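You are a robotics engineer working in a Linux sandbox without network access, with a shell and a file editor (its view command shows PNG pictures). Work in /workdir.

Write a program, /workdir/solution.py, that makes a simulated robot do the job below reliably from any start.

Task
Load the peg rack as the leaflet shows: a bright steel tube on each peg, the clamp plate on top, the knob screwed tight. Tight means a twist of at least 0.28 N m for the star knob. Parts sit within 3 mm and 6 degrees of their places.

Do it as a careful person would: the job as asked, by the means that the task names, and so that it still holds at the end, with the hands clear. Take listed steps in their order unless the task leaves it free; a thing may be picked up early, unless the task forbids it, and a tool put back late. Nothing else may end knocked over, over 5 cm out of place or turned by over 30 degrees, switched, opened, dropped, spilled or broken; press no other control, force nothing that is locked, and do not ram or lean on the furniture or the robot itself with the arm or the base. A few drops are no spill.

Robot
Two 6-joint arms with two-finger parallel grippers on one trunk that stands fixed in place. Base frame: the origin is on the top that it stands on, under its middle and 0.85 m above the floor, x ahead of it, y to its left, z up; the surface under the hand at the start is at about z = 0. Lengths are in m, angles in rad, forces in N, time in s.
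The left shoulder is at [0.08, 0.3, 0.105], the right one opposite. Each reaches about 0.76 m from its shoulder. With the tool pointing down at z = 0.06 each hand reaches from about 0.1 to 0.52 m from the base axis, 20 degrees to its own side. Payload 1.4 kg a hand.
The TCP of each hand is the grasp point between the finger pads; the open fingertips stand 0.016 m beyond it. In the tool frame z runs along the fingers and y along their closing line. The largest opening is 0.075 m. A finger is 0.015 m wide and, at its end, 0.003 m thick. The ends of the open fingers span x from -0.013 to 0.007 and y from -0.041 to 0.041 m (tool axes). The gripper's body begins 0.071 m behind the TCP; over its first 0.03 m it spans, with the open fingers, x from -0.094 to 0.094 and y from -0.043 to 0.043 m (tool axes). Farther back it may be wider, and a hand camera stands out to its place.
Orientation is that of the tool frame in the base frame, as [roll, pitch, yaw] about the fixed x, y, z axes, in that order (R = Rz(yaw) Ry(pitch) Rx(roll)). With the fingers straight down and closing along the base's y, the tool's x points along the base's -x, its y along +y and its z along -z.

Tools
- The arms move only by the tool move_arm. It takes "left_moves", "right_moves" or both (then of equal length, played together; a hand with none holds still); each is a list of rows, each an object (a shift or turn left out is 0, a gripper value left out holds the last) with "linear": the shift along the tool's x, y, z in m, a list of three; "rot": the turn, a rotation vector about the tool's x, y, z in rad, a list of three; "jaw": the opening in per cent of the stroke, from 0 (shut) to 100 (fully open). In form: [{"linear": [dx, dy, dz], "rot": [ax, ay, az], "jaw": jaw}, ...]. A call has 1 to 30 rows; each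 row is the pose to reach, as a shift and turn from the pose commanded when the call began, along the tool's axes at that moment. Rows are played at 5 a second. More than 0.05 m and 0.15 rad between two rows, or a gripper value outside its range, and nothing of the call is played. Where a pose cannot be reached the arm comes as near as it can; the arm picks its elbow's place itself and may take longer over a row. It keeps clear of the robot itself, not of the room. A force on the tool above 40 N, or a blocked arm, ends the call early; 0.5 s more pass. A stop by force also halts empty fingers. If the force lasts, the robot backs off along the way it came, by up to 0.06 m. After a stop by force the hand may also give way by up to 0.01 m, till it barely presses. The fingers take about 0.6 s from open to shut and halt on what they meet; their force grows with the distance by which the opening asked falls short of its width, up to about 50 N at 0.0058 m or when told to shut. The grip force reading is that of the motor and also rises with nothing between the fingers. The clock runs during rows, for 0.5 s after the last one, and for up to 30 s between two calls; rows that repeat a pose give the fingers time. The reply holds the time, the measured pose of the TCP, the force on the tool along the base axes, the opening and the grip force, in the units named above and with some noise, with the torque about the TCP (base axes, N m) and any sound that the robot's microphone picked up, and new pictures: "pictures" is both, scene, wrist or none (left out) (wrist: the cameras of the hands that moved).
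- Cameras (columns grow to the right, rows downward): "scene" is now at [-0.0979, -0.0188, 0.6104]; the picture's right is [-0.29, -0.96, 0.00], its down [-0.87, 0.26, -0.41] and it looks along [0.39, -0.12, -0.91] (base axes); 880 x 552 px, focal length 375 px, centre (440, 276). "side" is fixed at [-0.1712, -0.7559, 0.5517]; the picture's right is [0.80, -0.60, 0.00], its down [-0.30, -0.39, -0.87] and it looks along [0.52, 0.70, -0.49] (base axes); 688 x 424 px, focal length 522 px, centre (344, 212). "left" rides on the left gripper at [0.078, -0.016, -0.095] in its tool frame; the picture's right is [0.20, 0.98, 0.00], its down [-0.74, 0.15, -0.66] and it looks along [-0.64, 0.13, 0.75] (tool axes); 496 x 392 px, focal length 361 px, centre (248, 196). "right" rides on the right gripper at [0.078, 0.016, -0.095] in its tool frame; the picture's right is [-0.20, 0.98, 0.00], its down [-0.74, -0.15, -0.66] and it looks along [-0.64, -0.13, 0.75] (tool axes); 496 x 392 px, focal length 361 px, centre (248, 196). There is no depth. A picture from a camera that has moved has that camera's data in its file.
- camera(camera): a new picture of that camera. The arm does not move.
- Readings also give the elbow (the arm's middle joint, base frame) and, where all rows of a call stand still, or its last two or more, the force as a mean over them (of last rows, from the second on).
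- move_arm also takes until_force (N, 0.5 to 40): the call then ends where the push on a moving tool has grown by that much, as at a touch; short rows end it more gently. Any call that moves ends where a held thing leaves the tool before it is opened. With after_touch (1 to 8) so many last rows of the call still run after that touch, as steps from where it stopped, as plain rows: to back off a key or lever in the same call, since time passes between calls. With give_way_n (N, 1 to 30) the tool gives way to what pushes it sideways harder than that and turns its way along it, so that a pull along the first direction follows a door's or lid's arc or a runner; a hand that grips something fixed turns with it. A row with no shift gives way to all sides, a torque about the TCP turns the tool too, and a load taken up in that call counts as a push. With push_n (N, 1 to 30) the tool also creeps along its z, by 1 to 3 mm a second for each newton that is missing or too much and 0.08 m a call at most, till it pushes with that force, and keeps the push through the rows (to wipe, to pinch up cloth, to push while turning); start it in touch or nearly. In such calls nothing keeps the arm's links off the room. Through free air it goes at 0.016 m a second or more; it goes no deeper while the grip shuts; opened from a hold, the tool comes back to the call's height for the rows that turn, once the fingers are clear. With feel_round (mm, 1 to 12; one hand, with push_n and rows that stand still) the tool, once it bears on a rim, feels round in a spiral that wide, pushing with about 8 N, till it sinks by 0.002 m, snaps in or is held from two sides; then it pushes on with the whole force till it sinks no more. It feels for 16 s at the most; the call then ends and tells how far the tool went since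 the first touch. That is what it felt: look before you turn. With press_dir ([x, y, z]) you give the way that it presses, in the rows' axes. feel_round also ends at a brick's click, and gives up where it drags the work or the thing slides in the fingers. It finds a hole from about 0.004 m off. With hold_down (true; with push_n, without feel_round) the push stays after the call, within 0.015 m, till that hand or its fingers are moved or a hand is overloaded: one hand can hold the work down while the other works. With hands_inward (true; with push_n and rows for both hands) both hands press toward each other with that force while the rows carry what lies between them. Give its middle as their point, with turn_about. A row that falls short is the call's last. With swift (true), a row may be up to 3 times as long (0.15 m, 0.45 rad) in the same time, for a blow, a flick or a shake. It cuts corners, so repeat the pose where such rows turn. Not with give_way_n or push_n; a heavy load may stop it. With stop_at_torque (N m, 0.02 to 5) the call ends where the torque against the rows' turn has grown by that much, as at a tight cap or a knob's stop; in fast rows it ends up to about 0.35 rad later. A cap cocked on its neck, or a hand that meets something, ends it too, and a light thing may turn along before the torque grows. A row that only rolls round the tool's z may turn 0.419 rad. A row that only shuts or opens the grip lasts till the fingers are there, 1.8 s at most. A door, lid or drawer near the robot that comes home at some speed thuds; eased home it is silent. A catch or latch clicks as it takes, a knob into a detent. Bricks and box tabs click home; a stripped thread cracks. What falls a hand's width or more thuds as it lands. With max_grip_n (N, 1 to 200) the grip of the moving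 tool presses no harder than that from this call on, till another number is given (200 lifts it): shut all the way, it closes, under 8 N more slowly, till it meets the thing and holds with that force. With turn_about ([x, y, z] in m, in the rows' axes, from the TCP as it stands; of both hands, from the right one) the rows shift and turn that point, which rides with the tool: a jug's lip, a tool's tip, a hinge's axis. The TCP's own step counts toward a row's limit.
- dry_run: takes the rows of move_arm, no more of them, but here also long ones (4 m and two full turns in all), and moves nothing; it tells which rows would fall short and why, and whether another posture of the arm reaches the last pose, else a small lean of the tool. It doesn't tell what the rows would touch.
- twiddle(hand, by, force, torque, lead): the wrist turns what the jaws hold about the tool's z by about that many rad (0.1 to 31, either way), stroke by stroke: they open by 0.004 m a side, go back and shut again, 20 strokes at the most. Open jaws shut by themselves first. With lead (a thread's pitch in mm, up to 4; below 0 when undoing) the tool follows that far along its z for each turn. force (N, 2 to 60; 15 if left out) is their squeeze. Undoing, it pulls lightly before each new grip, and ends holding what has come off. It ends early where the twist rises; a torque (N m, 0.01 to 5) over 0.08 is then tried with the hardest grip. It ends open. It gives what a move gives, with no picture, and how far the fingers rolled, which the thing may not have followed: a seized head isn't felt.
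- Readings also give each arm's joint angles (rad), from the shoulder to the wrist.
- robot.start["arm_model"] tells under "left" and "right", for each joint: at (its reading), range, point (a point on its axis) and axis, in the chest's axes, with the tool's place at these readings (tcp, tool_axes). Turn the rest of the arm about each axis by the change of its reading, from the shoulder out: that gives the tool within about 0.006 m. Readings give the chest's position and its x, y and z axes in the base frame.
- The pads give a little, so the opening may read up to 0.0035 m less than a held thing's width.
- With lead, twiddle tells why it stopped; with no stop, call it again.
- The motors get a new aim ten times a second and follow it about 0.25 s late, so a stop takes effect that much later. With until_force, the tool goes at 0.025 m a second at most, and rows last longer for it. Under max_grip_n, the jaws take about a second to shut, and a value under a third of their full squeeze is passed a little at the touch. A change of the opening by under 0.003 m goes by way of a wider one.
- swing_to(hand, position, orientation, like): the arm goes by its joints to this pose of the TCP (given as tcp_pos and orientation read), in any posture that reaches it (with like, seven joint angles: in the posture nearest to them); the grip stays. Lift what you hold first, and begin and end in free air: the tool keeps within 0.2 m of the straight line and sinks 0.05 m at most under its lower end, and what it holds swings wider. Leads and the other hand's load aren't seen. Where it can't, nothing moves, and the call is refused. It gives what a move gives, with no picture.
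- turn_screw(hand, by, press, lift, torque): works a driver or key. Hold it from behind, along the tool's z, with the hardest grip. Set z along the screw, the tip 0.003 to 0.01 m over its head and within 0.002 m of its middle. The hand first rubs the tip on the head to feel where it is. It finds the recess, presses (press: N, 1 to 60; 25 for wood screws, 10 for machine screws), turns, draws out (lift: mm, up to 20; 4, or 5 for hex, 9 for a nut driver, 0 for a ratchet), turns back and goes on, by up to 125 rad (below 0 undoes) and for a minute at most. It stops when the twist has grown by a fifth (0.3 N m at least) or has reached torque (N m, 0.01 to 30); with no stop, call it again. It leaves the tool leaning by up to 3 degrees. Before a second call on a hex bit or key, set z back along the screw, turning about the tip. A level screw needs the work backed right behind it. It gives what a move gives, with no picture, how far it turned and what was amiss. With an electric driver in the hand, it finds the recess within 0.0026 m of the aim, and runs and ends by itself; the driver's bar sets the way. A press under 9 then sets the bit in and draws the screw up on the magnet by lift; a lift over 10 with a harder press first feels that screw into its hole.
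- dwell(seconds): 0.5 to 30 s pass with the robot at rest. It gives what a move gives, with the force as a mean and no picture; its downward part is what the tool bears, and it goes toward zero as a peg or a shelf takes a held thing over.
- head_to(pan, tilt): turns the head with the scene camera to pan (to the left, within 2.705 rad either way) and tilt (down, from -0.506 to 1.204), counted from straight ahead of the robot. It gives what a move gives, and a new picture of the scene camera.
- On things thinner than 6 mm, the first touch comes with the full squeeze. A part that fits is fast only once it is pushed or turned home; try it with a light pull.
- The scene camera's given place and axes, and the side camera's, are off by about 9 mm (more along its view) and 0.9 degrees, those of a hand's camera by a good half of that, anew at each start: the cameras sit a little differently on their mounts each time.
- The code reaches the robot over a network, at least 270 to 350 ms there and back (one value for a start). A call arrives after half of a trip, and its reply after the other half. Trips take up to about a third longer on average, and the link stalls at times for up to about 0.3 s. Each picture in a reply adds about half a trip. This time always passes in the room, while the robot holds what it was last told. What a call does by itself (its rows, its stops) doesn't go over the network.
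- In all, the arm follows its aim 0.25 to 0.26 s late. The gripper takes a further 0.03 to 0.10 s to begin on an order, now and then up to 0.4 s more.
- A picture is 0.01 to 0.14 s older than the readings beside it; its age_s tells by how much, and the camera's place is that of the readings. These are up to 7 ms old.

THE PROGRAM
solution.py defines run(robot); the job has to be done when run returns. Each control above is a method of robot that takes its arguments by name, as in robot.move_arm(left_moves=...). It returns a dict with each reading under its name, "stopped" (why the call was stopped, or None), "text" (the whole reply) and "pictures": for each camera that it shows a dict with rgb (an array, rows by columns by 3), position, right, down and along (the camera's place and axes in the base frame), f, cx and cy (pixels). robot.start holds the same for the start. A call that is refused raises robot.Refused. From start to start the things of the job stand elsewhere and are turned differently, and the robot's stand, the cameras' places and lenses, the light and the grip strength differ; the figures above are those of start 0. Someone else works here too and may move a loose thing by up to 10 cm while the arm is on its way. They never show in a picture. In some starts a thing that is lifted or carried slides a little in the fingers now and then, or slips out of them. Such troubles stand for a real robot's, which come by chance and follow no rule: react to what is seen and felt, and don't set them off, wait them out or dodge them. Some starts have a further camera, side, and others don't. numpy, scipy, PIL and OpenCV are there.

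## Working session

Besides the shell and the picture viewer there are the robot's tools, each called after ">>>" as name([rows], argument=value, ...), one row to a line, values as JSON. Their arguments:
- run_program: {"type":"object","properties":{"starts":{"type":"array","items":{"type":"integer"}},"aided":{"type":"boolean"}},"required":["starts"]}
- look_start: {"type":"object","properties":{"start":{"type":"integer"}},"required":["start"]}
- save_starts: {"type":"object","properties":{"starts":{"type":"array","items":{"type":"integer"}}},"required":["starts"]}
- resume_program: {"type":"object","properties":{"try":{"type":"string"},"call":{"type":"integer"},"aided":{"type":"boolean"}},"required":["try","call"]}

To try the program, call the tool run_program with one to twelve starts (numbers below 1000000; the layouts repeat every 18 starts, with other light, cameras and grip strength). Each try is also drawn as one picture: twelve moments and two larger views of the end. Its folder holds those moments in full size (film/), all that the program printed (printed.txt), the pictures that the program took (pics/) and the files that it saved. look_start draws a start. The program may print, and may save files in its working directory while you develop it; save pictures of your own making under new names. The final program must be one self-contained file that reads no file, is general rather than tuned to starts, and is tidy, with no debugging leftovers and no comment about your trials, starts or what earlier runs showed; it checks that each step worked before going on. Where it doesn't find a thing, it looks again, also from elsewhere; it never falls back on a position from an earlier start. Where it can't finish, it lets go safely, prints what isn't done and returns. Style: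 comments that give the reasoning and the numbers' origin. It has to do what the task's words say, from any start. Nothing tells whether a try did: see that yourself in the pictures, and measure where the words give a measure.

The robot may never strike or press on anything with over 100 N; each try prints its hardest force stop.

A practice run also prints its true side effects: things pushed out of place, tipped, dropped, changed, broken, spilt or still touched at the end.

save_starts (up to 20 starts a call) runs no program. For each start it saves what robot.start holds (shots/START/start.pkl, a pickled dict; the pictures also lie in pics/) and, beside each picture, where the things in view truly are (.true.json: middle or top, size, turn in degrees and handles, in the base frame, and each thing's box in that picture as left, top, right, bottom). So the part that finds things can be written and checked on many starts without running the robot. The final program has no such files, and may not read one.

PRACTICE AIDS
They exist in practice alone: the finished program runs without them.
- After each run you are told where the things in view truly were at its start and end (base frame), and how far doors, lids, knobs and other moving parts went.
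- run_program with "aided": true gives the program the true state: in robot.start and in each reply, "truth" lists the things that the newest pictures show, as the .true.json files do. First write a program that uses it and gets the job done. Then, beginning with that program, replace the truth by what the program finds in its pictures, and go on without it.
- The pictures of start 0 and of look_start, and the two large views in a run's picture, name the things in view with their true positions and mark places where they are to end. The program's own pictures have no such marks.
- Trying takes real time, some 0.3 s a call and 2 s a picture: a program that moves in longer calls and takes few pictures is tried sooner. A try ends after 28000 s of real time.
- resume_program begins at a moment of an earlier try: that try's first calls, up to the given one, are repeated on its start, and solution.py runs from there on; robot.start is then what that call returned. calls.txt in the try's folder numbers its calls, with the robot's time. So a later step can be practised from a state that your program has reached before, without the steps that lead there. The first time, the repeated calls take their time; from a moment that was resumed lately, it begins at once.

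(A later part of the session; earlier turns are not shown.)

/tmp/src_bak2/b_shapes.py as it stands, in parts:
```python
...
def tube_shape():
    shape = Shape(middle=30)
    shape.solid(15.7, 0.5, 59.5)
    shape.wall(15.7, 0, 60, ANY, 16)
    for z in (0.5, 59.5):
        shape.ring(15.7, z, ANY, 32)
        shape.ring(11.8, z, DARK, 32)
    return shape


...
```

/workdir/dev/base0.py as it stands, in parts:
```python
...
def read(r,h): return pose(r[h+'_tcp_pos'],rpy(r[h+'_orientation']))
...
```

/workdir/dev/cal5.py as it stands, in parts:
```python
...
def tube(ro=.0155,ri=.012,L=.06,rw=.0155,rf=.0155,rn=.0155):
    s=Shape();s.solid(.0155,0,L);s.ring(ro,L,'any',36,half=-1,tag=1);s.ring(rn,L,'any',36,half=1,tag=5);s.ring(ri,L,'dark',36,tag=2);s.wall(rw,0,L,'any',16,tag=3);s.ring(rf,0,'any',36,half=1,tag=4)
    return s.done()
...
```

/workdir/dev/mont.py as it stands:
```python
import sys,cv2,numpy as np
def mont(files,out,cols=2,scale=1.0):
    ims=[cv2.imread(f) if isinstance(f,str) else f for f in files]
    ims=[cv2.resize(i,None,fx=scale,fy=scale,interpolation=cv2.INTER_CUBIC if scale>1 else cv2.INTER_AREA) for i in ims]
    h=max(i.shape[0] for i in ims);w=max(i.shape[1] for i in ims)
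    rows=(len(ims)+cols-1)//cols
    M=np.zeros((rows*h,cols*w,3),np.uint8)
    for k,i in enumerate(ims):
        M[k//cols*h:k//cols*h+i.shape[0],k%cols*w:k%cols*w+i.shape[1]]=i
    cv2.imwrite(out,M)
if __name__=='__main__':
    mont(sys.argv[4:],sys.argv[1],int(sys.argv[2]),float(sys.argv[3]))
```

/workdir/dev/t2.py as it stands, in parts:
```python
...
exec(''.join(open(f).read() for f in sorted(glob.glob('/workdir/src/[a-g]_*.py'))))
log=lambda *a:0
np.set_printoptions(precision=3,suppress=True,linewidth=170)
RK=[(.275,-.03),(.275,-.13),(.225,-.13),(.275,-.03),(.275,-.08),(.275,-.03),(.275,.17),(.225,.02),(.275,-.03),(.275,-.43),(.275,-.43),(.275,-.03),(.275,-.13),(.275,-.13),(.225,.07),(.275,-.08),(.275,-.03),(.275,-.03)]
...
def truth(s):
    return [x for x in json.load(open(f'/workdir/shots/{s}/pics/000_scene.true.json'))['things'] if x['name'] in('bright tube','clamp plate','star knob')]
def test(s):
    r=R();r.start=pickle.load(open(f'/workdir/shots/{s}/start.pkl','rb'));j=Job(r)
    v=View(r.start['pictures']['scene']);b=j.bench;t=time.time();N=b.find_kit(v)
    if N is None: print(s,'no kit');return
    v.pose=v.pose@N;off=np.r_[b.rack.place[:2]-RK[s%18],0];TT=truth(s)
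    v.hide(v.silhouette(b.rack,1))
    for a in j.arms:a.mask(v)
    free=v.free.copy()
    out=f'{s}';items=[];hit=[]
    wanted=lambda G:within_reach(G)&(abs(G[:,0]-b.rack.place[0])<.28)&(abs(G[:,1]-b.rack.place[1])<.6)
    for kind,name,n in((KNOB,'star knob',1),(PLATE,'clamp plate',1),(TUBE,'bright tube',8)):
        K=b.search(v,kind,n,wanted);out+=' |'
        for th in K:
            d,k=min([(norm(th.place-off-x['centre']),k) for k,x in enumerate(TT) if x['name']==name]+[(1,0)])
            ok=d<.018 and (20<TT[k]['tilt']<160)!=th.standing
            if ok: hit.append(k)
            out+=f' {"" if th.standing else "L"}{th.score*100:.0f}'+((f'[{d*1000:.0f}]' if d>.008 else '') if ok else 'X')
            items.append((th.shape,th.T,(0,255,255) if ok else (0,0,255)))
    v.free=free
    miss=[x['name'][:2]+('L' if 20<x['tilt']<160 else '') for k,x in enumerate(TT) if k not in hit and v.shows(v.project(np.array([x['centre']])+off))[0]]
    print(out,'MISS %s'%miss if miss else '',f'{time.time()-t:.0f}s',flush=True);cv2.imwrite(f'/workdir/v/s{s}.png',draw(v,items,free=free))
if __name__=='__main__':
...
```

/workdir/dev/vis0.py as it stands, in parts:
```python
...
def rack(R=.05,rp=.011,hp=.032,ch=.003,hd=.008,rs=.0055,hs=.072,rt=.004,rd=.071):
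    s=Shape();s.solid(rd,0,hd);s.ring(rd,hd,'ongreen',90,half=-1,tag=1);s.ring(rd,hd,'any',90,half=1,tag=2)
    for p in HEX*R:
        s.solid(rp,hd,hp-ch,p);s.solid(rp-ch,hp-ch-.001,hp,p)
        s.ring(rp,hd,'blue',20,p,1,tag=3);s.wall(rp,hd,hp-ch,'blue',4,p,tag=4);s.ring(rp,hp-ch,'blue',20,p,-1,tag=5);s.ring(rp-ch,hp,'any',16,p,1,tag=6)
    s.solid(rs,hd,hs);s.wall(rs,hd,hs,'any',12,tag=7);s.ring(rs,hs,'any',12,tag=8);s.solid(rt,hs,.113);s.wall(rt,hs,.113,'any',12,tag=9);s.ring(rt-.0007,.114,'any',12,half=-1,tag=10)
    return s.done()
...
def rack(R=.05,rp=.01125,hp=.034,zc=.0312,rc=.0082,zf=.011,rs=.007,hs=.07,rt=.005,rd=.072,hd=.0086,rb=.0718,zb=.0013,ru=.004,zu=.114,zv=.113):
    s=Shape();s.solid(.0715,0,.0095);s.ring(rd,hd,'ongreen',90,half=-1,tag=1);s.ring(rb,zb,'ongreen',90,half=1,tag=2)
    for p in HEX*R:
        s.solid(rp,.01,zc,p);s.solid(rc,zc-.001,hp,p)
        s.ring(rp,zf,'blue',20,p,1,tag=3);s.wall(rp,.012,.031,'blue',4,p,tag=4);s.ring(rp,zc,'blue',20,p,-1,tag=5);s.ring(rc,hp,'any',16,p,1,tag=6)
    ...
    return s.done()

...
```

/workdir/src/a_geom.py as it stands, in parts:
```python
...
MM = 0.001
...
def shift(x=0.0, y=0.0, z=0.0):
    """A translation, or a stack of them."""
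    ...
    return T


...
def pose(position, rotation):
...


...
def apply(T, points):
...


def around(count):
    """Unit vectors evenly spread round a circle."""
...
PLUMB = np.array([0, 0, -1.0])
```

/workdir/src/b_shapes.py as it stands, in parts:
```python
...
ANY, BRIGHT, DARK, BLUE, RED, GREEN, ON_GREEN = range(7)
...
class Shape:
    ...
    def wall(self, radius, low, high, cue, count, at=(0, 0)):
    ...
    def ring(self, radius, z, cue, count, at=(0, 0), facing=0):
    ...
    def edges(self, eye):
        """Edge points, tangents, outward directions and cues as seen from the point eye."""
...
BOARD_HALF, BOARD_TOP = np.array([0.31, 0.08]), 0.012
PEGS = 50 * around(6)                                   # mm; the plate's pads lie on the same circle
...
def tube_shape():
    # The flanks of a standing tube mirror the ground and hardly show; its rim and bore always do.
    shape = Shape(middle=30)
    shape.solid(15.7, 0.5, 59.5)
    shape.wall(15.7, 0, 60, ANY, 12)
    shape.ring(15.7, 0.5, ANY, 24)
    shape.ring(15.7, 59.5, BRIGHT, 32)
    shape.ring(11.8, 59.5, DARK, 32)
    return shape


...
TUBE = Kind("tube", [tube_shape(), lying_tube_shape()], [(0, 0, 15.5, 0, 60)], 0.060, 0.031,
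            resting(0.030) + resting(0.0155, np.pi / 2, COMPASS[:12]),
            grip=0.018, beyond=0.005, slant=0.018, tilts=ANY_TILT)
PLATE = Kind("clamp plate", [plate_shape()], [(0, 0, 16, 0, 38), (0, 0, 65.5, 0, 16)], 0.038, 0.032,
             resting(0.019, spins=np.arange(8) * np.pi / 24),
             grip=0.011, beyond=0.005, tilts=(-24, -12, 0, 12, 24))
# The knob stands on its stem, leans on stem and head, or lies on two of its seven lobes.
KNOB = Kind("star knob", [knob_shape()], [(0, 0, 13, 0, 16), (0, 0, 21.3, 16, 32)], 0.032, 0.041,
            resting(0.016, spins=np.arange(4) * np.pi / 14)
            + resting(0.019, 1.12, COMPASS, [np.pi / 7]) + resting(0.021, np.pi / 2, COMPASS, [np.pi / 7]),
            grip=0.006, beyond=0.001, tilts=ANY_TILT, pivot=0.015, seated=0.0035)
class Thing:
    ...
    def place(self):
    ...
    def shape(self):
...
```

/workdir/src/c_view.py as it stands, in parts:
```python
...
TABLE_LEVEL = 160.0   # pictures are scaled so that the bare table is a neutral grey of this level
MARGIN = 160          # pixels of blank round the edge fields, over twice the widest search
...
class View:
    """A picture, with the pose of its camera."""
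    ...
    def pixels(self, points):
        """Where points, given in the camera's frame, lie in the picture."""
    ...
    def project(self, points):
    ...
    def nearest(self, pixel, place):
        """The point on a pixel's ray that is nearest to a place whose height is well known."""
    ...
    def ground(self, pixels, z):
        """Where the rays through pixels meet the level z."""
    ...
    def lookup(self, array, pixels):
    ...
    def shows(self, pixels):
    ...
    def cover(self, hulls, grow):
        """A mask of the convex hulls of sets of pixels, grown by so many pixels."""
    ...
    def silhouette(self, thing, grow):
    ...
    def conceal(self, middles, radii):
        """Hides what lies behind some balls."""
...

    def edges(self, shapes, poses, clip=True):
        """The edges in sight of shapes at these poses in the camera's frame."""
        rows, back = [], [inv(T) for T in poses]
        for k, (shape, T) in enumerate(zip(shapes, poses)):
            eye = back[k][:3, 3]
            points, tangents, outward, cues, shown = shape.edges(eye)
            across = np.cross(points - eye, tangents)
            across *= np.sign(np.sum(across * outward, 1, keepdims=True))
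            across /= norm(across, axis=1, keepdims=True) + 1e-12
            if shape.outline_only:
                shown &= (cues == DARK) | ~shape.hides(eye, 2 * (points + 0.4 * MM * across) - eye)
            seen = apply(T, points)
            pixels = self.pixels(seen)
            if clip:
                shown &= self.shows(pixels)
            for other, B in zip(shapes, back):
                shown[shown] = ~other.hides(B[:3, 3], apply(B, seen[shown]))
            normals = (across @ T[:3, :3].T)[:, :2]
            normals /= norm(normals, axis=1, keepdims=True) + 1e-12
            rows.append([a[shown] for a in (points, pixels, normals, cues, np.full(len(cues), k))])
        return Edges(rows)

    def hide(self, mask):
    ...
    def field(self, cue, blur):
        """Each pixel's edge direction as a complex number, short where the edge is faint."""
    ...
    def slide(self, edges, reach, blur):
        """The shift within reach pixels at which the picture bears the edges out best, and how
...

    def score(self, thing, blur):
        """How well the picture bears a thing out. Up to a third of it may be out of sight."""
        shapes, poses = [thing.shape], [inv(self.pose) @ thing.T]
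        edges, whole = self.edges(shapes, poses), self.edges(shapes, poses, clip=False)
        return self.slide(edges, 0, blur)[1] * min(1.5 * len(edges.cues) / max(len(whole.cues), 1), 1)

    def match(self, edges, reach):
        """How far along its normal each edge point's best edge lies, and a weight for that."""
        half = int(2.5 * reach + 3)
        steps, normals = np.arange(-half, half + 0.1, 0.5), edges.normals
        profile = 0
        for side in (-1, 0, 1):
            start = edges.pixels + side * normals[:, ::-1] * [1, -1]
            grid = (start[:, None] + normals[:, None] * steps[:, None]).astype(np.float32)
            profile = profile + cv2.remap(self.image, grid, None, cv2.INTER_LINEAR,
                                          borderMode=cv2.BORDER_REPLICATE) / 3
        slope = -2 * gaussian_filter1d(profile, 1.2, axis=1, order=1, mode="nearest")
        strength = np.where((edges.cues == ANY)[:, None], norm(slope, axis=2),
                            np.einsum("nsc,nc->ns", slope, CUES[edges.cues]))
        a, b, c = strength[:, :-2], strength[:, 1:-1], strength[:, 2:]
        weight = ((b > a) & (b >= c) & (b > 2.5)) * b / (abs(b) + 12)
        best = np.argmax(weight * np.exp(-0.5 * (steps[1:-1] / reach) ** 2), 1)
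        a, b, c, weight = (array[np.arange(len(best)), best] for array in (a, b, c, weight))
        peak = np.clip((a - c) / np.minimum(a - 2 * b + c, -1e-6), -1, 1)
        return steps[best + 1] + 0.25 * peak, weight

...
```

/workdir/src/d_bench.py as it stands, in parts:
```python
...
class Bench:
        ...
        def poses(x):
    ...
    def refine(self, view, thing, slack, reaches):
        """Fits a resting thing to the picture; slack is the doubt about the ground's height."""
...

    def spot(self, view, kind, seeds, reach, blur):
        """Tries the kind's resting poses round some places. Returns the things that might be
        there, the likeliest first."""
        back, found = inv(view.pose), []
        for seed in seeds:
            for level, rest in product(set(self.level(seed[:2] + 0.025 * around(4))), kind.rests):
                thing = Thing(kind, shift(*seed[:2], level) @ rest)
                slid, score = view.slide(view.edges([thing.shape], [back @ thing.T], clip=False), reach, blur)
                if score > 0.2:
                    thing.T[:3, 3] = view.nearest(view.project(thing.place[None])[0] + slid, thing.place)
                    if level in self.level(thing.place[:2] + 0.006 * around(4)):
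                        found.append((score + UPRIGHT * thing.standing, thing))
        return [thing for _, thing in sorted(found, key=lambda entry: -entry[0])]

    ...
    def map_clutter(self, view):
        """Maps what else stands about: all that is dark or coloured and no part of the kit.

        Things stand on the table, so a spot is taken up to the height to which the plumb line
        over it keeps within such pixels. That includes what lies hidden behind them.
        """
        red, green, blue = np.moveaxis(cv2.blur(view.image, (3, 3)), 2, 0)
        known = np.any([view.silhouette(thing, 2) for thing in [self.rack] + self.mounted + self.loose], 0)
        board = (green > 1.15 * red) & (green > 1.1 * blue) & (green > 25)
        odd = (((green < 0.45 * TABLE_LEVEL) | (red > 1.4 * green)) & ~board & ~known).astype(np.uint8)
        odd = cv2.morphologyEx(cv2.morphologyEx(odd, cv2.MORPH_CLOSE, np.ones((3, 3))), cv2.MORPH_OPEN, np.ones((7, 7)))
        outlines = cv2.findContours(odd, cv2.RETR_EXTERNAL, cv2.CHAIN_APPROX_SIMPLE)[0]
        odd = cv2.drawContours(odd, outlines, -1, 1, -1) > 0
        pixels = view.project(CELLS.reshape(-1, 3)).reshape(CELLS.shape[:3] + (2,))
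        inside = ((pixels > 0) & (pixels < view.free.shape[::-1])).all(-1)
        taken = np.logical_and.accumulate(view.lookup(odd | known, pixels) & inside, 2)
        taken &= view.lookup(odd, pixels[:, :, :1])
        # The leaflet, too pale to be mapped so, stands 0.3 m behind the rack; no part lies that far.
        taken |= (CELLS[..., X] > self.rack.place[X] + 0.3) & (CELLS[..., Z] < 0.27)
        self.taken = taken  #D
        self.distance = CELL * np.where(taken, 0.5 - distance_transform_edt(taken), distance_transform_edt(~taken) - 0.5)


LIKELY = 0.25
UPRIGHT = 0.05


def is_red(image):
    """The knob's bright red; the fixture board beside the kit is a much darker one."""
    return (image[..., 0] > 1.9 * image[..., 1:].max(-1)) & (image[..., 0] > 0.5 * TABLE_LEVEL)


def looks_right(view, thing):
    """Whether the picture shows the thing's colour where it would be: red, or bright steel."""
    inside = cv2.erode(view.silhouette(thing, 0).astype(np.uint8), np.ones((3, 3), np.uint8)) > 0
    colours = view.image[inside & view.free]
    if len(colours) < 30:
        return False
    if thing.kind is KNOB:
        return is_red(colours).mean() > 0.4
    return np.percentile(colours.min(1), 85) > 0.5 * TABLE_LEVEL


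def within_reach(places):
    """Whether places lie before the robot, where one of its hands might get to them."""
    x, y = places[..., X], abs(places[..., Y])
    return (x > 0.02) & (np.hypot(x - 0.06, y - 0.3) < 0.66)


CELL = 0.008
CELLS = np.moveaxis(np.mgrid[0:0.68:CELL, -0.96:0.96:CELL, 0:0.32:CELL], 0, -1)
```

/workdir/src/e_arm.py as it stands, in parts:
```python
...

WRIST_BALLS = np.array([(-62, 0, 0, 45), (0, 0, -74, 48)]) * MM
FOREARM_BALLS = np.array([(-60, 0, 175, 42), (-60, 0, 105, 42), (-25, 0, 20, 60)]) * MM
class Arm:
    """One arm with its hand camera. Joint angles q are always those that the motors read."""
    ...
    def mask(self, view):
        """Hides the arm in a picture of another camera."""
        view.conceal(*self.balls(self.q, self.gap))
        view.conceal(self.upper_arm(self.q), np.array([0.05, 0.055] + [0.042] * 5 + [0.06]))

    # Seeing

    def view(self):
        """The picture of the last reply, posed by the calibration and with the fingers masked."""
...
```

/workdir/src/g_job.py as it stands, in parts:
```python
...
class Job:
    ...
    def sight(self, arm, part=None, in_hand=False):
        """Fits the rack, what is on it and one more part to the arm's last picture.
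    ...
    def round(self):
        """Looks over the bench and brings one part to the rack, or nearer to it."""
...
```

```bash
cd /workdir; python3 - <<'E'
p='src/b_shapes.py'; s=open(p).read()
s=s.replace('''    shape.wall(15.7, 0, 60, ANY, 12)
    shape.ring(15.7, 0.5, ANY, 24)
    shape.ring(15.7, 59.5, BRIGHT, 32)
    shape.ring(11.8, 59.5, DARK, 32)
''','''    shape.wall(15.7, 0, 60, ANY, 16)
    shape.ring(15.7, 0.5, ANY, 32)
    shape.ring(15.7, 59.5, ANY, 32)
    shape.ring(11.8, 59.5, DARK, 48)
''').replace("hardly show; its rim and bore always do.","hardly show; its dark bore always does.")
open(p,'w').write(s)

p='src/c_view.py'; s=open(p).read()
a=s.index('    def score(self'); b=s.index('    def match(self')
s=s[:a]+'''    def score(self, thing, blur, cue=None):
        """How well the picture bears out a thing's edges, or those with one cue. Up to a third
        of them may be out of sight."""
        seen, whole = (self.edges([thing.shape], [inv(self.pose) @ thing.T], clip, cue) for clip in (True, False))
        return self.slide(seen, 0, blur)[1] * min(1.5 * len(seen.cues) / max(len(whole.cues), 1), 1)

'''+s[b:]
s=s.replace("def edges(self, shapes, poses, clip=True):","def edges(self, shapes, poses, clip=True, cue=None):")
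s=s.replace('''            if clip:
                shown &= self.shows(pixels)
''','''            if clip:
                shown &= self.shows(pixels)
            if cue is not None:
                shown &= cues == cue
''')
open(p,'w').write(s)

p='src/d_bench.py'; s=open(p).read()
a=s.index('    def spot(self'); b=s.index('        pixels = view.project(CELLS')
s=s[:a]+'''    def spot(self, view, kind, rests, seeds, reach, blur):
        """Tries resting poses round some places. Returns the things that might be there, the
        likeliest first."""
        back, found = inv(view.pose), []
        for seed in seeds:
            for level, rest in product(set(self.level(seed[:2] + 0.025 * around(4))), rests):
                thing = Thing(kind, shift(*seed[:2], level) @ rest)
                slid, score = view.slide(view.edges([thing.shape], [back @ thing.T], clip=False), reach, blur)
                if score > 0.2:
                    thing.T[:3, 3] = view.nearest(view.project(thing.place[None])[0] + slid, thing.place)
                    if level in self.level(thing.place[:2] + 0.006 * around(4)):
                        found.append((score + UPRIGHT * thing.standing, thing))
        return [thing for _, thing in sorted(found, key=lambda entry: -entry[0])]

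    def pick_out(self, view, candidates, count, blur, slack):
        """Takes the best borne out of the candidates, one by one. What a thing covers is then
        hidden, so that no edge is explained twice."""
        places, tried, kept = [], [], []
        for thing in candidates:
            twins = sum(norm(thing.place - place) < 0.025 for place in places)
            if twins < 5 and len(places) < 5 * (count + 3) and looks_right(view, thing, blur, 0.6):
                places.append(thing.place.copy())
                self.refine(view, thing, slack, blur * np.array([2, 1.5, 1, 0.7]))
                tried.append(thing)
        tried = [thing for thing in tried if looks_right(view, thing, blur, 0.8)]
        while tried and len(kept) < count:
            for thing in tried:
                thing.score = view.score(thing, blur)
            best = max(tried, key=lambda thing: thing.score + UPRIGHT * thing.standing)
            if best.score < LIKELY:
                break
            kept.append(best)
            view.hide(view.silhouette(best, 1))
            tried = [thing for thing in tried if norm(thing.place - best.place) > 0.025]
        return kept

    def search(self, view, kind, rests, count):
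        """Looks for up to count things of a kind in these resting poses."""
        # Blur by the scale of the picture, so that a tube is about 20 blurred pixels wide.
        distance = norm(view.ground(view.centre, 0) - view.pose[:3, 3])
        blur = int(np.clip(round(view.focal * TUBE.width / distance / 20), 1, 3))
        reach = (20 if kind is PLATE else 10) * blur
        if kind is KNOB:
            _, _, sizes, seeds = cv2.connectedComponentsWithStats((is_red(view.image) & view.free).astype(np.uint8))
            seeds = seeds[1:][sizes[1:, cv2.CC_STAT_AREA] > 60 * blur ** 2]
        else:
            rows, columns = view.free.shape
            seeds = np.mgrid[reach:columns:2 * reach, reach:rows:2 * reach].reshape(2, -1).T.astype(float)
            edgy = abs(view.field(ANY, blur)[MARGIN:-MARGIN, MARGIN:-MARGIN]) > 0.5
            bright = view.image.min(2) > 0.7 * TABLE_LEVEL
            busy = cv2.blur((edgy & bright).astype(np.float32), (2 * reach + 9,) * 2)
            seeds = seeds[view.lookup(busy, seeds) > 0.015]
        seeds = view.ground(seeds, 0.025)
        away = abs(seeds - self.rack.place)
        seeds = seeds[within_reach(seeds) & (away[:, X] < LEAFLET - 0.02) & (away[:, Y] < 0.6)]
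        return self.pick_out(view, self.spot(view, kind, rests, seeds, reach, blur), count, blur, 0.002)

    def look_over(self, view):
        """Returns the loose parts that a picture shows, the easiest to tell being sought first."""
        for thing in [self.rack] + self.mounted:
            view.hide(view.silhouette(thing, 1))
        found = []
        for kind, rests in (KNOB, KNOB.rests), (PLATE, PLATE.rests), (TUBE, TUBE.rests[:1]), (TUBE, TUBE.rests[1:]):
            count = self.missing(kind) - sum(thing.kind is kind for thing in found)
            count += EXTRA * (kind is TUBE)  #D
            if count and kind is TUBE and len(rests) > 1:
                # Bare table beside something dark passes for the flank of a lying tube.
                corners = apply(self.board, np.c_[BOARD_HALF * [(1, 1), (1, -1), (-1, -1), (-1, 1)], np.zeros(4)])
                rim = np.linspace(corners, np.roll(corners, 1, 0), 60).reshape(-1, 3)
                view.conceal(rim + 0.005 * PLUMB, np.full(len(rim), 0.009))
                view.hide(cv2.dilate(dark_things(view).astype(np.uint8), np.ones((7, 7), np.uint8)) > 0)
            found += self.search(view, kind, rests, count) if count else []
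        return found

    def missing(self, kind):
        """How many parts of a kind are not yet in their places."""
        return (len(PEGS) if kind is TUBE else 1) - sum(thing.kind is kind for thing in self.mounted)

    def map_clutter(self, view, robot):
        """Maps what else stands about, given the mask of the robot's own arms.

        Things stand on the table, so a spot is taken up to the height to which the plumb line
        over it keeps within their pixels. That includes what lies hidden behind them.
        """
        known = np.any([view.silhouette(thing, 2) for thing in [self.rack] + self.mounted + self.loose], 0) | robot
        odd = dark_things(view, known)
'''+s[b:]
s=s.replace("self.rack.place[X] + 0.3)","self.rack.place[X] + LEAFLET)")
a=s.index('LIKELY = 0.25'); b=s.index('def within_reach')
s=s[:a]+'''LIKELY = 0.25
UPRIGHT = 0.05
LEAFLET = 0.3
EXTRA = 0  #D


def is_red(image):
    """The knob's bright red; the fixture board beside the kit is a much darker one."""
    return (image[..., 0] > 1.9 * image[..., 1:].max(-1)) & (image[..., 0] > 0.5 * TABLE_LEVEL)


def dark_things(view, known=False):
    """A mask of all that is dark or coloured and no part of the kit, with what it encloses."""
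    red, green, blue = np.moveaxis(cv2.blur(view.image, (3, 3)), 2, 0)
    board = (green > 1.15 * red) & (green > 1.1 * blue) & (green > 25)
    odd = (((green < 0.45 * TABLE_LEVEL) | (red > 1.4 * green)) & ~(board | known)).astype(np.uint8)
    odd = cv2.morphologyEx(cv2.morphologyEx(odd, cv2.MORPH_CLOSE, np.ones((3, 3))), cv2.MORPH_OPEN, np.ones((7, 7)))
    outlines = cv2.findContours(odd, cv2.RETR_EXTERNAL, cv2.CHAIN_APPROX_SIMPLE)[0]
    return cv2.drawContours(odd, outlines, -1, 1, -1) > 0


def looks_right(view, thing, blur, bore):
    """Whether the picture shows the thing's colour where it would be, red or bright steel, and
    for a standing tube at least so much of the bore's edge."""
    if thing.kind is TUBE and thing.standing and view.score(thing, blur, DARK) < bore:
        return False
    inside = cv2.erode(view.silhouette(thing, 0).astype(np.uint8), np.ones((3, 3), np.uint8)) > 0
    colours = view.image[inside & view.free]
    if len(colours) < 30:
        return False
    if thing.kind is KNOB:
        return is_red(colours).mean() > 0.4
    return np.percentile(colours.min(1), 85) > 0.5 * TABLE_LEVEL


'''+s[b:]
open(p,'w').write(s)

p='dev/t2.py'; s=open(p).read()
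s=s.replace("log=lambda *a:0","log=lambda *a:0\nEXTRA=2;Arm.find_mount=lambda *a:0")
s=s.replace('''    for kind,name,n in((KNOB,'star knob',1),(PLATE,'clamp plate',1),(TUBE,'bright tube',8)):
        K=b.search(v,kind,n,wanted);out+=' |\'''','''    F=b.look_over(v);last=v.free
    for kind,name,n in((KNOB,'star knob',1),(PLATE,'clamp plate',1),(TUBE,'bright tube',8)):
        K=[f for f in F if f.kind is kind];out+=' |\'''').replace("free=free))","free=last))")
open(p,'w').write(s)
E
export OMP_NUM_THREADS=1 OPENBLAS_NUM_THREADS=1; (python3 dev/t2.py $(seq 0 26) > /tmp/a.txt 2>&1 & python3 dev/t2.py $(seq 27 53) > /tmp/b.txt 2>&1; wait); cat /tmp/a.txt /tmp/b.txt | grep -v "no kit"
```

```text
0 | | 84 | 82 71 69 67 66 L70 L55X L45X  15s
1 | | 83 | 70 61 61 59 58 L68 L43X L41X  14s
2 | 81 | 81 | 92 79 77 77 63 L49X L48 L48X  17s
3 | 56 | 81 | 76 69 67 L69 L54 L56X L41X L39X MISS ['br'] 17s
4 | | 76 | 68 59 59 53 L83 L48X L48X L41X MISS ['br'] 13s
5 | 93 | 86 | 77 74 73 64 64 61 L48X L44X  13s
6 | 89 | 84 | 86 86 61 59 L53X L43X L42X L42X  14s
7 | 70 | 87 | 83 80 74 62 L55 L51X L50X L46  16s
8 | L91X | 77 | 88 76 72 67 63 56 L47X L46X MISS ['st'] 13s
11 | 92 | 81 | 77 75 67 64 L87 L55 L47X L47X  14s
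12 | | 77 | 82 77 68 60 60 54 L68X L50X  13s
13 | 92 | 76 | 74 71 70 66 63 L49X L49X L44X MISS ['brL'] 14s
14 | 93 | 75 | 74 82 71[17] 64 L48X L45X L43X L42X  13s
15 | 90 | 82 | 71 64 64 60 55 L56X L48X L46X MISS ['br'] 13s
16 | 93 | 77 | 79 72 68 L85 L42X L42X L39X L38X MISS ['br', 'br'] 16s
17 | 92 | 83 | 80 80 71 65 L88 L81 L43X L39X  14s
18 | | 84 | 83 70[15] 65 65 61 L73 L51X L43X  14s
19 | | 87 | 74 72 63 59 59 L77 L54X L50X  17s
20 | 84 | 80 | 94 83 75 74 71 L62X L59X L55X MISS ['brL'] 19s
21 | | 81 | 74 61 61 58 L85 L77 L54X L54X  15s
22 | | 76[9] | 67 64 59 57 L74 L48X L44X L42X MISS ['br'] 20s
23 | 93 | 86 | 76 72 71 70[9] 68 66 L46X L41X  15s
24 | 89 | 86 | 85 81 70 62 L47X L44X L42X L46X MISS ['br'] 16s
25 | 87 | 86 | 82 72 64 73 L80 L52 L47X L46X  13s
26 | 88 | 78 | 90 80 74 68 68 64 L43X L42X  15s
29 | 92 | 80 | 77 70 62 58 L85 L60 L54X L45X  16s
30 | | 81 | 84 76 73 67 63 62 L67X L47X  16s
31 | 93 | 78 | 69 66 64 63 62 L61 L51X L47X  15s
32 | 92 | 74 | 74 83 65[16] 64 L44X L43X L42X L38X  14s
33 | 90[17] | 84 | 64 62 62 61 60 58 L62X L43X  12s
34 | 93 | 78 | 75 72 72 72 L85 L45X L43X L43X MISS ['br'] 13s
35 | 92 | 84 | 76 70 67 54 L87 L79 L42X L42X  12s
36 | | 86 | 81 69 68[16] 68 62 L67 L50X L48X  15s
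37 | | 86 | 70 64 62 58 54 L72 L47X L41X  12s
38 | 84 | 78 | 92 81 78 77 62 L56X L51 L38X  11s
39 | 56 | 83 | 78 66 66 L73 L46 L52X L40X L39X MISS ['br'] 14s
40 | | 75[10] | 67 64 62 60 59 L77 L48X L45X  12s
41 | 92 | 87 | 75 74 68 67 59 58 L43X L40X  13s
42 | 91 | 84 | 84 83 64 59 L45X L44X L42X L42X  12s
43 | 70 | 86 | 82 76 67 56 L60 L56X L55 L44X  15s
44 | 87 | 75 | 87 70 67 66 65 62 L46X L44X  13s
47 | 93 | 79 | 75 71 67 56 L81 L70 L47X L45X  13s
48 | | 76 | 83 70 65 65 64 54 L54X L51X  13s
49 | 91 | 79 | 74 73 70 70 67 L66 L49X L46X  15s
50 | 94 | 76[10] | 81 84 72 67 L49X L45X L45X L41X  16s
51 | 92 | 87 | 77 71 64 61 57 32 L56X L45X  15s
52 | 94 | 78 | 77 71 66 L82 L43X L42X L41X L40X MISS ['br', 'br'] 20s
53 | 93 | 87 | 82 77 70 66 L83 L82 L39X L39X  17s
```

```bash
cd /workdir; rm -f v/m.png; python3 - <<'E'
import cv2,sys
sys.path.insert(0,'dev')
from mont import mont
mont([cv2.imread(f'v/s{s}.png')[200:850,250:1150] for s in (20,12,13,16,3,22)],'v/m.png',3,0.7)
E
```

```text
(no output)
```

View /workdir/v/m.png

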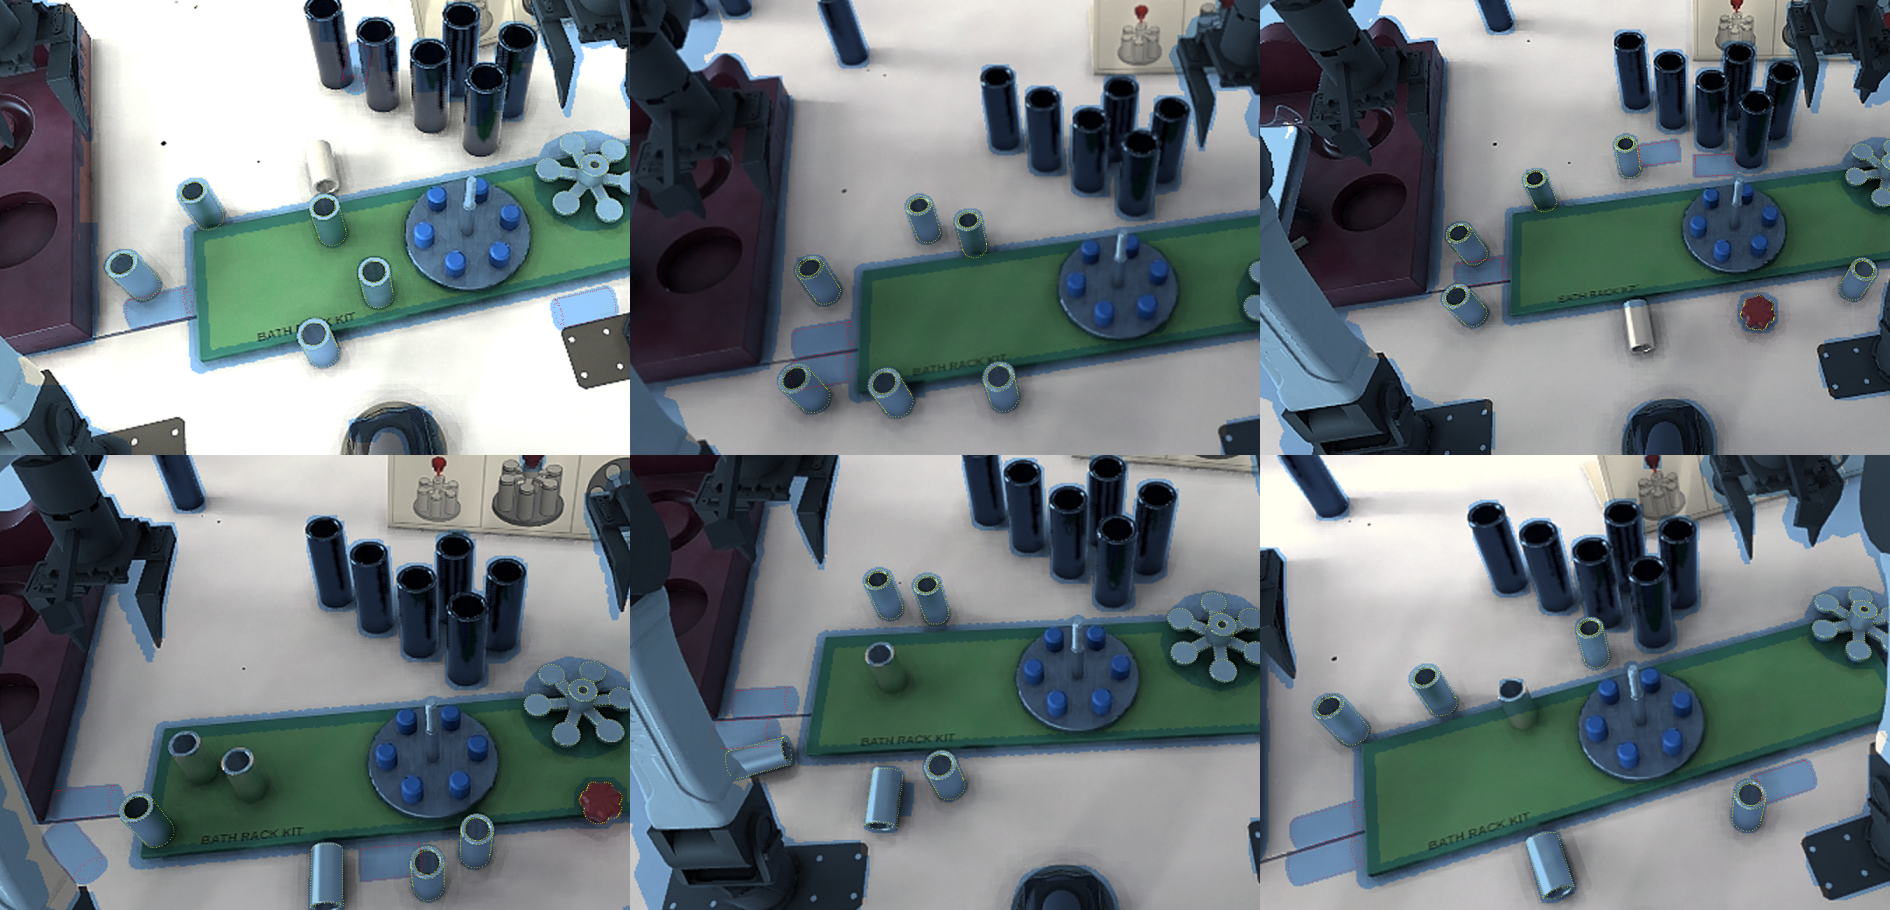

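```bash
cd /workdir/dev; export OMP_NUM_THREADS=1 OPENBLAS_NUM_THREADS=1; cat > t7.py <<'E'
from t5 import *
D=pickle.load(open('/tmp/D.pkl','rb'))
rows={r[0]:r for r in pickle.load(open('/tmp/cand0.pkl','rb'))+pickle.load(open('/tmp/cand1.pkl','rb'))}
V={}
def profile(v,T,U):
    side=np.cross(T[:3,2],T[:3,3]-v.pose[:3,3]);side/=norm(side)
    P=T[:3,3]+np.linspace(-.018,.018,9)[:,None,None]*T[:3,2]+U[:,None]*.0157*side
    return np.median(v.lookup(v.image.mean(2),v.project(P.reshape(-1,3)).reshape(9,-1,2)),0)
U=np.array([-1.25,-.8,-.55,-.3,0,.3,.55,.8,1.25])
F={0:[],1:[]};S={0:[],1:[]}
for d in D:
    s=d['s']
    if s not in V: V[s]=View(pickle.load(open(f'/workdir/shots/{s}/start.pkl','rb'))['pictures']['scene']);V[s].pose=rows[s][3]
    v=V[s]
    if not(d['ok'] or d['d']>.04): continue
    if d['st']:
        if not d['ok']: continue
        rim=v.lookup(v.image.min(2),v.project(apply(d['T'],np.c_[around(24)*.0138,[.03]*24])))
        S[1].append(np.median(rim));continue
    p=profile(v,d['T'],U);m=p[2:7].max()
    f=(1-max(p[0],p[-1])/m,1-max(p[1],p[-2])/m,m,1-(p[1]+p[-2])/2/m)
    F[int(d['ok'])].append(f)
    if d['ok'] and f[0]<.3: print(s,p.round(),np.round(f,2))
print(np.percentile(F[1],[0,5,25,50],axis=0));print(np.percentile(F[0],[50,75,90,97],axis=0))
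for a in (.05,.08,.1,.15):print(a,[(np.array(F[k])[:,1]>a).mean().round(2) for k in (1,0)],[(np.array(F[k])[:,0]>2*a).mean().round(2) for k in (1,0)],[((np.array(F[k])[:,0]>2*a)&(np.array(F[k])[:,1]>a)).mean().round(2) for k in (1,0)])
print(np.percentile(S[1],[0,1,5,50]))
E
python3 t7.py
```

```text
0 [ 66. 131. 136. 144. 150. 151. 157. 247. 127.] [  0.19  -0.58 156.59  -0.21]
2 [ 90.  99. 109. 130. 154. 163. 181. 211. 144.] [  0.2   -0.17 181.26   0.14]
18 [ 57. 134. 136. 141. 148. 151. 161. 253. 129.] [  0.2   -0.57 160.84  -0.2 ]
36 [ 66. 129. 135. 140. 150. 150. 153. 248. 125.] [  0.18  -0.62 152.53  -0.24]
38 [ 80. 101. 107. 119. 138. 147. 169. 206. 128.] [  0.24  -0.22 168.94   0.09]
3 [ 52.  99. 108. 122. 136. 145. 163. 277. 127.] [  0.22  -0.69 163.39  -0.15]
7 [ 80. 106. 117. 132. 153. 159. 162. 216. 146.] [  0.1   -0.33 162.     0.01]
11 [143. 188. 149. 138. 121. 106. 101.  93.  54.] [  0.04  -0.26 149.24   0.06]
21 [ 62. 114. 122. 138. 152. 163. 197. 293. 144.] [  0.27  -0.49 196.82  -0.03]
25 [ 78. 100. 108. 119. 134. 140. 147. 220. 136.] [  0.08  -0.49 147.4   -0.09]
29 [136. 175. 145. 131. 110.  95.  93.  89.  51.] [  0.06  -0.2  145.24   0.09]
39 [ 57.  98. 105. 119. 134. 142. 162. 283. 121.] [  0.25  -0.75 161.58  -0.18]
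39 [137. 149. 163. 156. 153. 195. 157. 116.  58.] [  0.3    0.24 194.57   0.32]
43 [ 75. 105. 109. 119. 132. 135. 148. 197. 133.] [  0.1   -0.33 148.04  -0.02]
47 [148. 205. 161. 134. 115. 102.  97.  96.  51.] [  0.08  -0.27 160.67   0.06]
[[  0.044  -0.754 145.244  -0.235]
 [  0.076  -0.621 148.1    -0.201]
 [  0.228  -0.271 164.778   0.066]
 [  0.437  -0.093 221.211   0.204]]
[[  0.085   0.011 154.402   0.087]
 [  0.475   0.061 167.998   0.277]
 [  0.766   0.348 183.378   0.491]
 [  0.873   0.618 209.071   0.685]]
0.05 [np.float64(0.31), np.float64(0.27)] [np.float64(0.88), np.float64(0.48)] [np.float64(0.31), np.float64(0.26)]
0.08 [np.float64(0.29), np.float64(0.21)] [np.float64(0.86), np.float64(0.36)] [np.float64(0.29), np.float64(0.2)]
0.1 [np.float64(0.26), np.float64(0.18)] [np.float64(0.79), np.float64(0.32)] [np.float64(0.26), np.float64(0.17)]
0.15 [np.float64(0.26), np.float64(0.15)] [np.float64(0.64), np.float64(0.28)] [np.float64(0.24), np.float64(0.14)]
[110.361 117.32  134.201 163.879]
```

```bash
cd /workdir; python3 - <<'E'
p='src/d_bench.py'; s=open(p).read()
a=s.index('def looks_right'); b=s.index('def within_reach')
s=s[:a]+'''def looks_right(view, thing, blur, bore):
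    """Whether the picture shows the thing's surface where it would be. Of a standing tube it has
    to show at least so much of the bore's edge."""
    def colours(points):
        pixels = view.project(points)
        return view.lookup(view.image, pixels)[view.shows(pixels)]

    if thing.kind is not TUBE:
        inside = view.image[view.silhouette(thing, 0) & view.free]
        if thing.kind is KNOB:
            return len(inside) > 30 and is_red(inside).mean() > 0.35
        return len(inside) > 30 and np.percentile(inside.min(1), 85) > 0.5 * TABLE_LEVEL
    if thing.standing:   # a bright rim tells it from the black cylinders
        rim = colours(apply(thing.T, np.c_[0.0138 * around(24), [TUBE.height / 2] * 24]))
        return len(rim) > 8 and np.median(rim.min(1)) > 0.5 * TABLE_LEVEL and view.score(thing, blur, DARK) > bore
    # Unlike bare table between two shadows, a lying tube is shaded from side to side.
    across = np.cross(thing.T[:3, Z], thing.place - view.pose[:3, 3])
    axis = thing.place + np.linspace(-0.02, 0.02, 9)[:, None] * thing.T[:3, Z]
    stripes = [colours(axis + side * across / norm(across)) for side in np.linspace(-0.013, 0.013, 11)]
    shades = [np.median(stripe.mean(1)) for stripe in stripes if len(stripe) > 2]
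    thing.sh = (min(shades), max(shades)) if shades else (0,1)  #D
    return len(shades) > 6 and max(shades) > max(SHADE * min(shades), 0.7 * TABLE_LEVEL)


SHADE = 1.1


'''+s[b:]
s=s.replace("busy = cv2.blur((edgy & bright).astype(np.float32), (2 * reach + 9,) * 2)\n","busy = cv2.blur((edgy & bright).astype(np.float32), (2 * reach + 9 * blur,) * 2)\n")
open(p,'w').write(s)
p='src/e_arm.py'; s=open(p).read()
s=s.replace('''+ [0.042] * 5 + [0.06]))
''','''+ [0.042] * 5 + [0.06]))
        view.hide(view.cover([view.project(apply(self.foot, FOOT_PLATE))], 2))
''').replace("WRIST_BALLS =","FOOT_PLATE = np.array([(-36, -100, 0), (-36, 100, 0), (36, 100, 0), (36, -100, 0)]) * MM\nWRIST_BALLS =",1)
open(p,'w').write(s)
p='dev/t2.py'; s=open(p).read()
s=s.replace('''if ok else 'X')''','''if ok else 'X')+('(%.0f-%.0f)'%th.sh if hasattr(th,'sh') else '')''').replace('''out+=f' {"" if th.standing else "L"}{th.score*100:.0f}\'''','''if not(ok and th.standing and d<.008): out+=f' {"" if th.standing else "L"}{th.score*100:.0f}\'''')
open(p,'w').write(s)
E
export OMP_NUM_THREADS=1 OPENBLAS_NUM_THREADS=1; (python3 dev/t2.py $(seq 0 26) > /tmp/a.txt 2>&1 & python3 dev/t2.py $(seq 27 53) > /tmp/b.txt 2>&1; wait); cat /tmp/a.txt /tmp/b.txt | grep -v "no kit" | sed 's/ |//g; s/ [0-9]*s$//'
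```

```text
0 L70(131-237) L33X(137-195) L33X(149-173) 
1 L68(108-278) L39X(111-130) L31X(128-148) 
2 L49X(93-138) L48(100-208) L33X(137-157) 
3 L69(109-276) L54(117-197) L51X(127-153) L35X(149-164) 
4 L83(110-274) L40X(146-161) L36X(111-130) 
5 L48X(152-173) L40X(159-176) 
6 L45X(138-153) L31X(168-193) L29X(139-160) L28X(141-164) 
7 L58(112-283) L46(105-215) L43X(148-167) L34X(165-187) 
8 L91X L35X(134-150) L33X(140-156) MISS ['st']
11 L87(123-241) L55(90-183) L46X(129-151) L44X(129-149) 
12 L68X(118-134) L42X(115-132) 
13 L52X(101-126) L41(97-286) L38X(143-160) 
14 71[17] L48X(127-143) L43X(125-141) L40X(122-140) L40X(119-147) 
15 L58X(127-154) L43X(118-144) L36X(143-158) MISS ['br']
16 L85(111-267) L42X(130-146) L36X(120-146) 
17 L88(145-260) L81(108-260) L39X(143-158) L38X(120-156) 
18 70[15] L73(133-251) L43X(144-161) L36X(135-157) 
19 L79(190-324) L55X(90-203) L50X(105-133) 
20 L62X(90-191) L55X(167-231) L57X(142-205) MISS ['brL']
21 L85(112-233) L75(112-293) L54X(144-171) L42X(120-141) 
22 76[9] L74(127-274) L43X(177-197) L34X(166-184) L32X(147-190) MISS ['br']
23 70[9] L46X(138-156) L36X(134-156) 
24 L40X(132-146) L35X(102-126) L34X(143-164) L32X(150-200) MISS ['br']
25 L80(102-291) L52(99-218) L47X(142-181) L42X(139-157) 
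26 L42X(150-167) L41X(140-162) 
29 L85(123-237) L62(85-175) L40X(95-154) L39X(157-178) 
30 L67X(114-136) L41X(119-133) 
31 L61(119-276) L51X(100-132) L39X(156-174) 
32 65[16] L33X(123-136) L31X(128-145) L29X(122-139) L27X(134-153) 
33 90[17] L62X(120-142) L43X(114-134) 
34 L85(106-280) L41X(140-158) L40X(129-143) 
35 L87(138-274) L79(98-257) L41X(161-181) L40X(131-157) 
36 68[16] L67(129-245) L48X(142-158) L38X(145-185) 
37 L72(111-270) L36X(135-155) L36X(125-139) 
38 L56X(95-135) L51(101-208) L31X(142-156) 
39 L73(100-283) L46(118-188) L52X(141-156) L34X(144-161) 
40 75[10] L77(119-288) L39X(137-161) L36X(127-149) 
41 L40X(138-158) L38X(144-162) 
42 L42X(136-155) L36X(149-166) L36X(151-170) L32X(149-197) 
43 L60(102-276) L55(104-197) L44X(137-178) L39X(147-166) 
44 L40X(140-173) L36X(79-142) 
47 L81(120-262) L70(92-207) L48X(134-148) L39X(75-162) 
48 L53X(125-143) L45X(125-144) 
49 L66(113-274) L49X(93-126) L47X(134-156) 
50 76[10] L41X(124-147) L37X(137-155) L34X(111-139) L29X(152-170) 
51 34[15] L56X(134-154) L37X(117-142) 
52 L82(108-279) L34X(139-215) L34X(145-162) 
53 L83(106-270) L82(134-280) L38X(141-165) L37X(138-166) 
```

```bash
cd /workdir; rm -f v/m.png; python3 - <<'E'
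import cv2,sys,json,numpy as np
sys.path.insert(0,'dev')
from mont import mont
ims=[]
for s,xy in ((20,(.36,.02)),(2,(.36,.02)),(13,(.15,.02)),(31,(.15,.02)),(15,(.38,.05)),(51,(.35,.12)),(22,(.33,.05)),(24,(.2,.51))):
    t=min(json.load(open(f'shots/{s}/pics/000_scene.true.json'))['things'],key=lambda t:np.hypot(t['centre'][0]-xy[0],t['centre'][1]-xy[1]))
    b=t['box'];c=(b[0]+b[2],b[1]+b[3])
    ims.append(cv2.getRectSubPix(cv2.imread(f'v/s{s}.png'),(200,200),tuple(map(float,c))))
mont(ims,'v/m.png',4,2)
E
```

```text
(no output)
```

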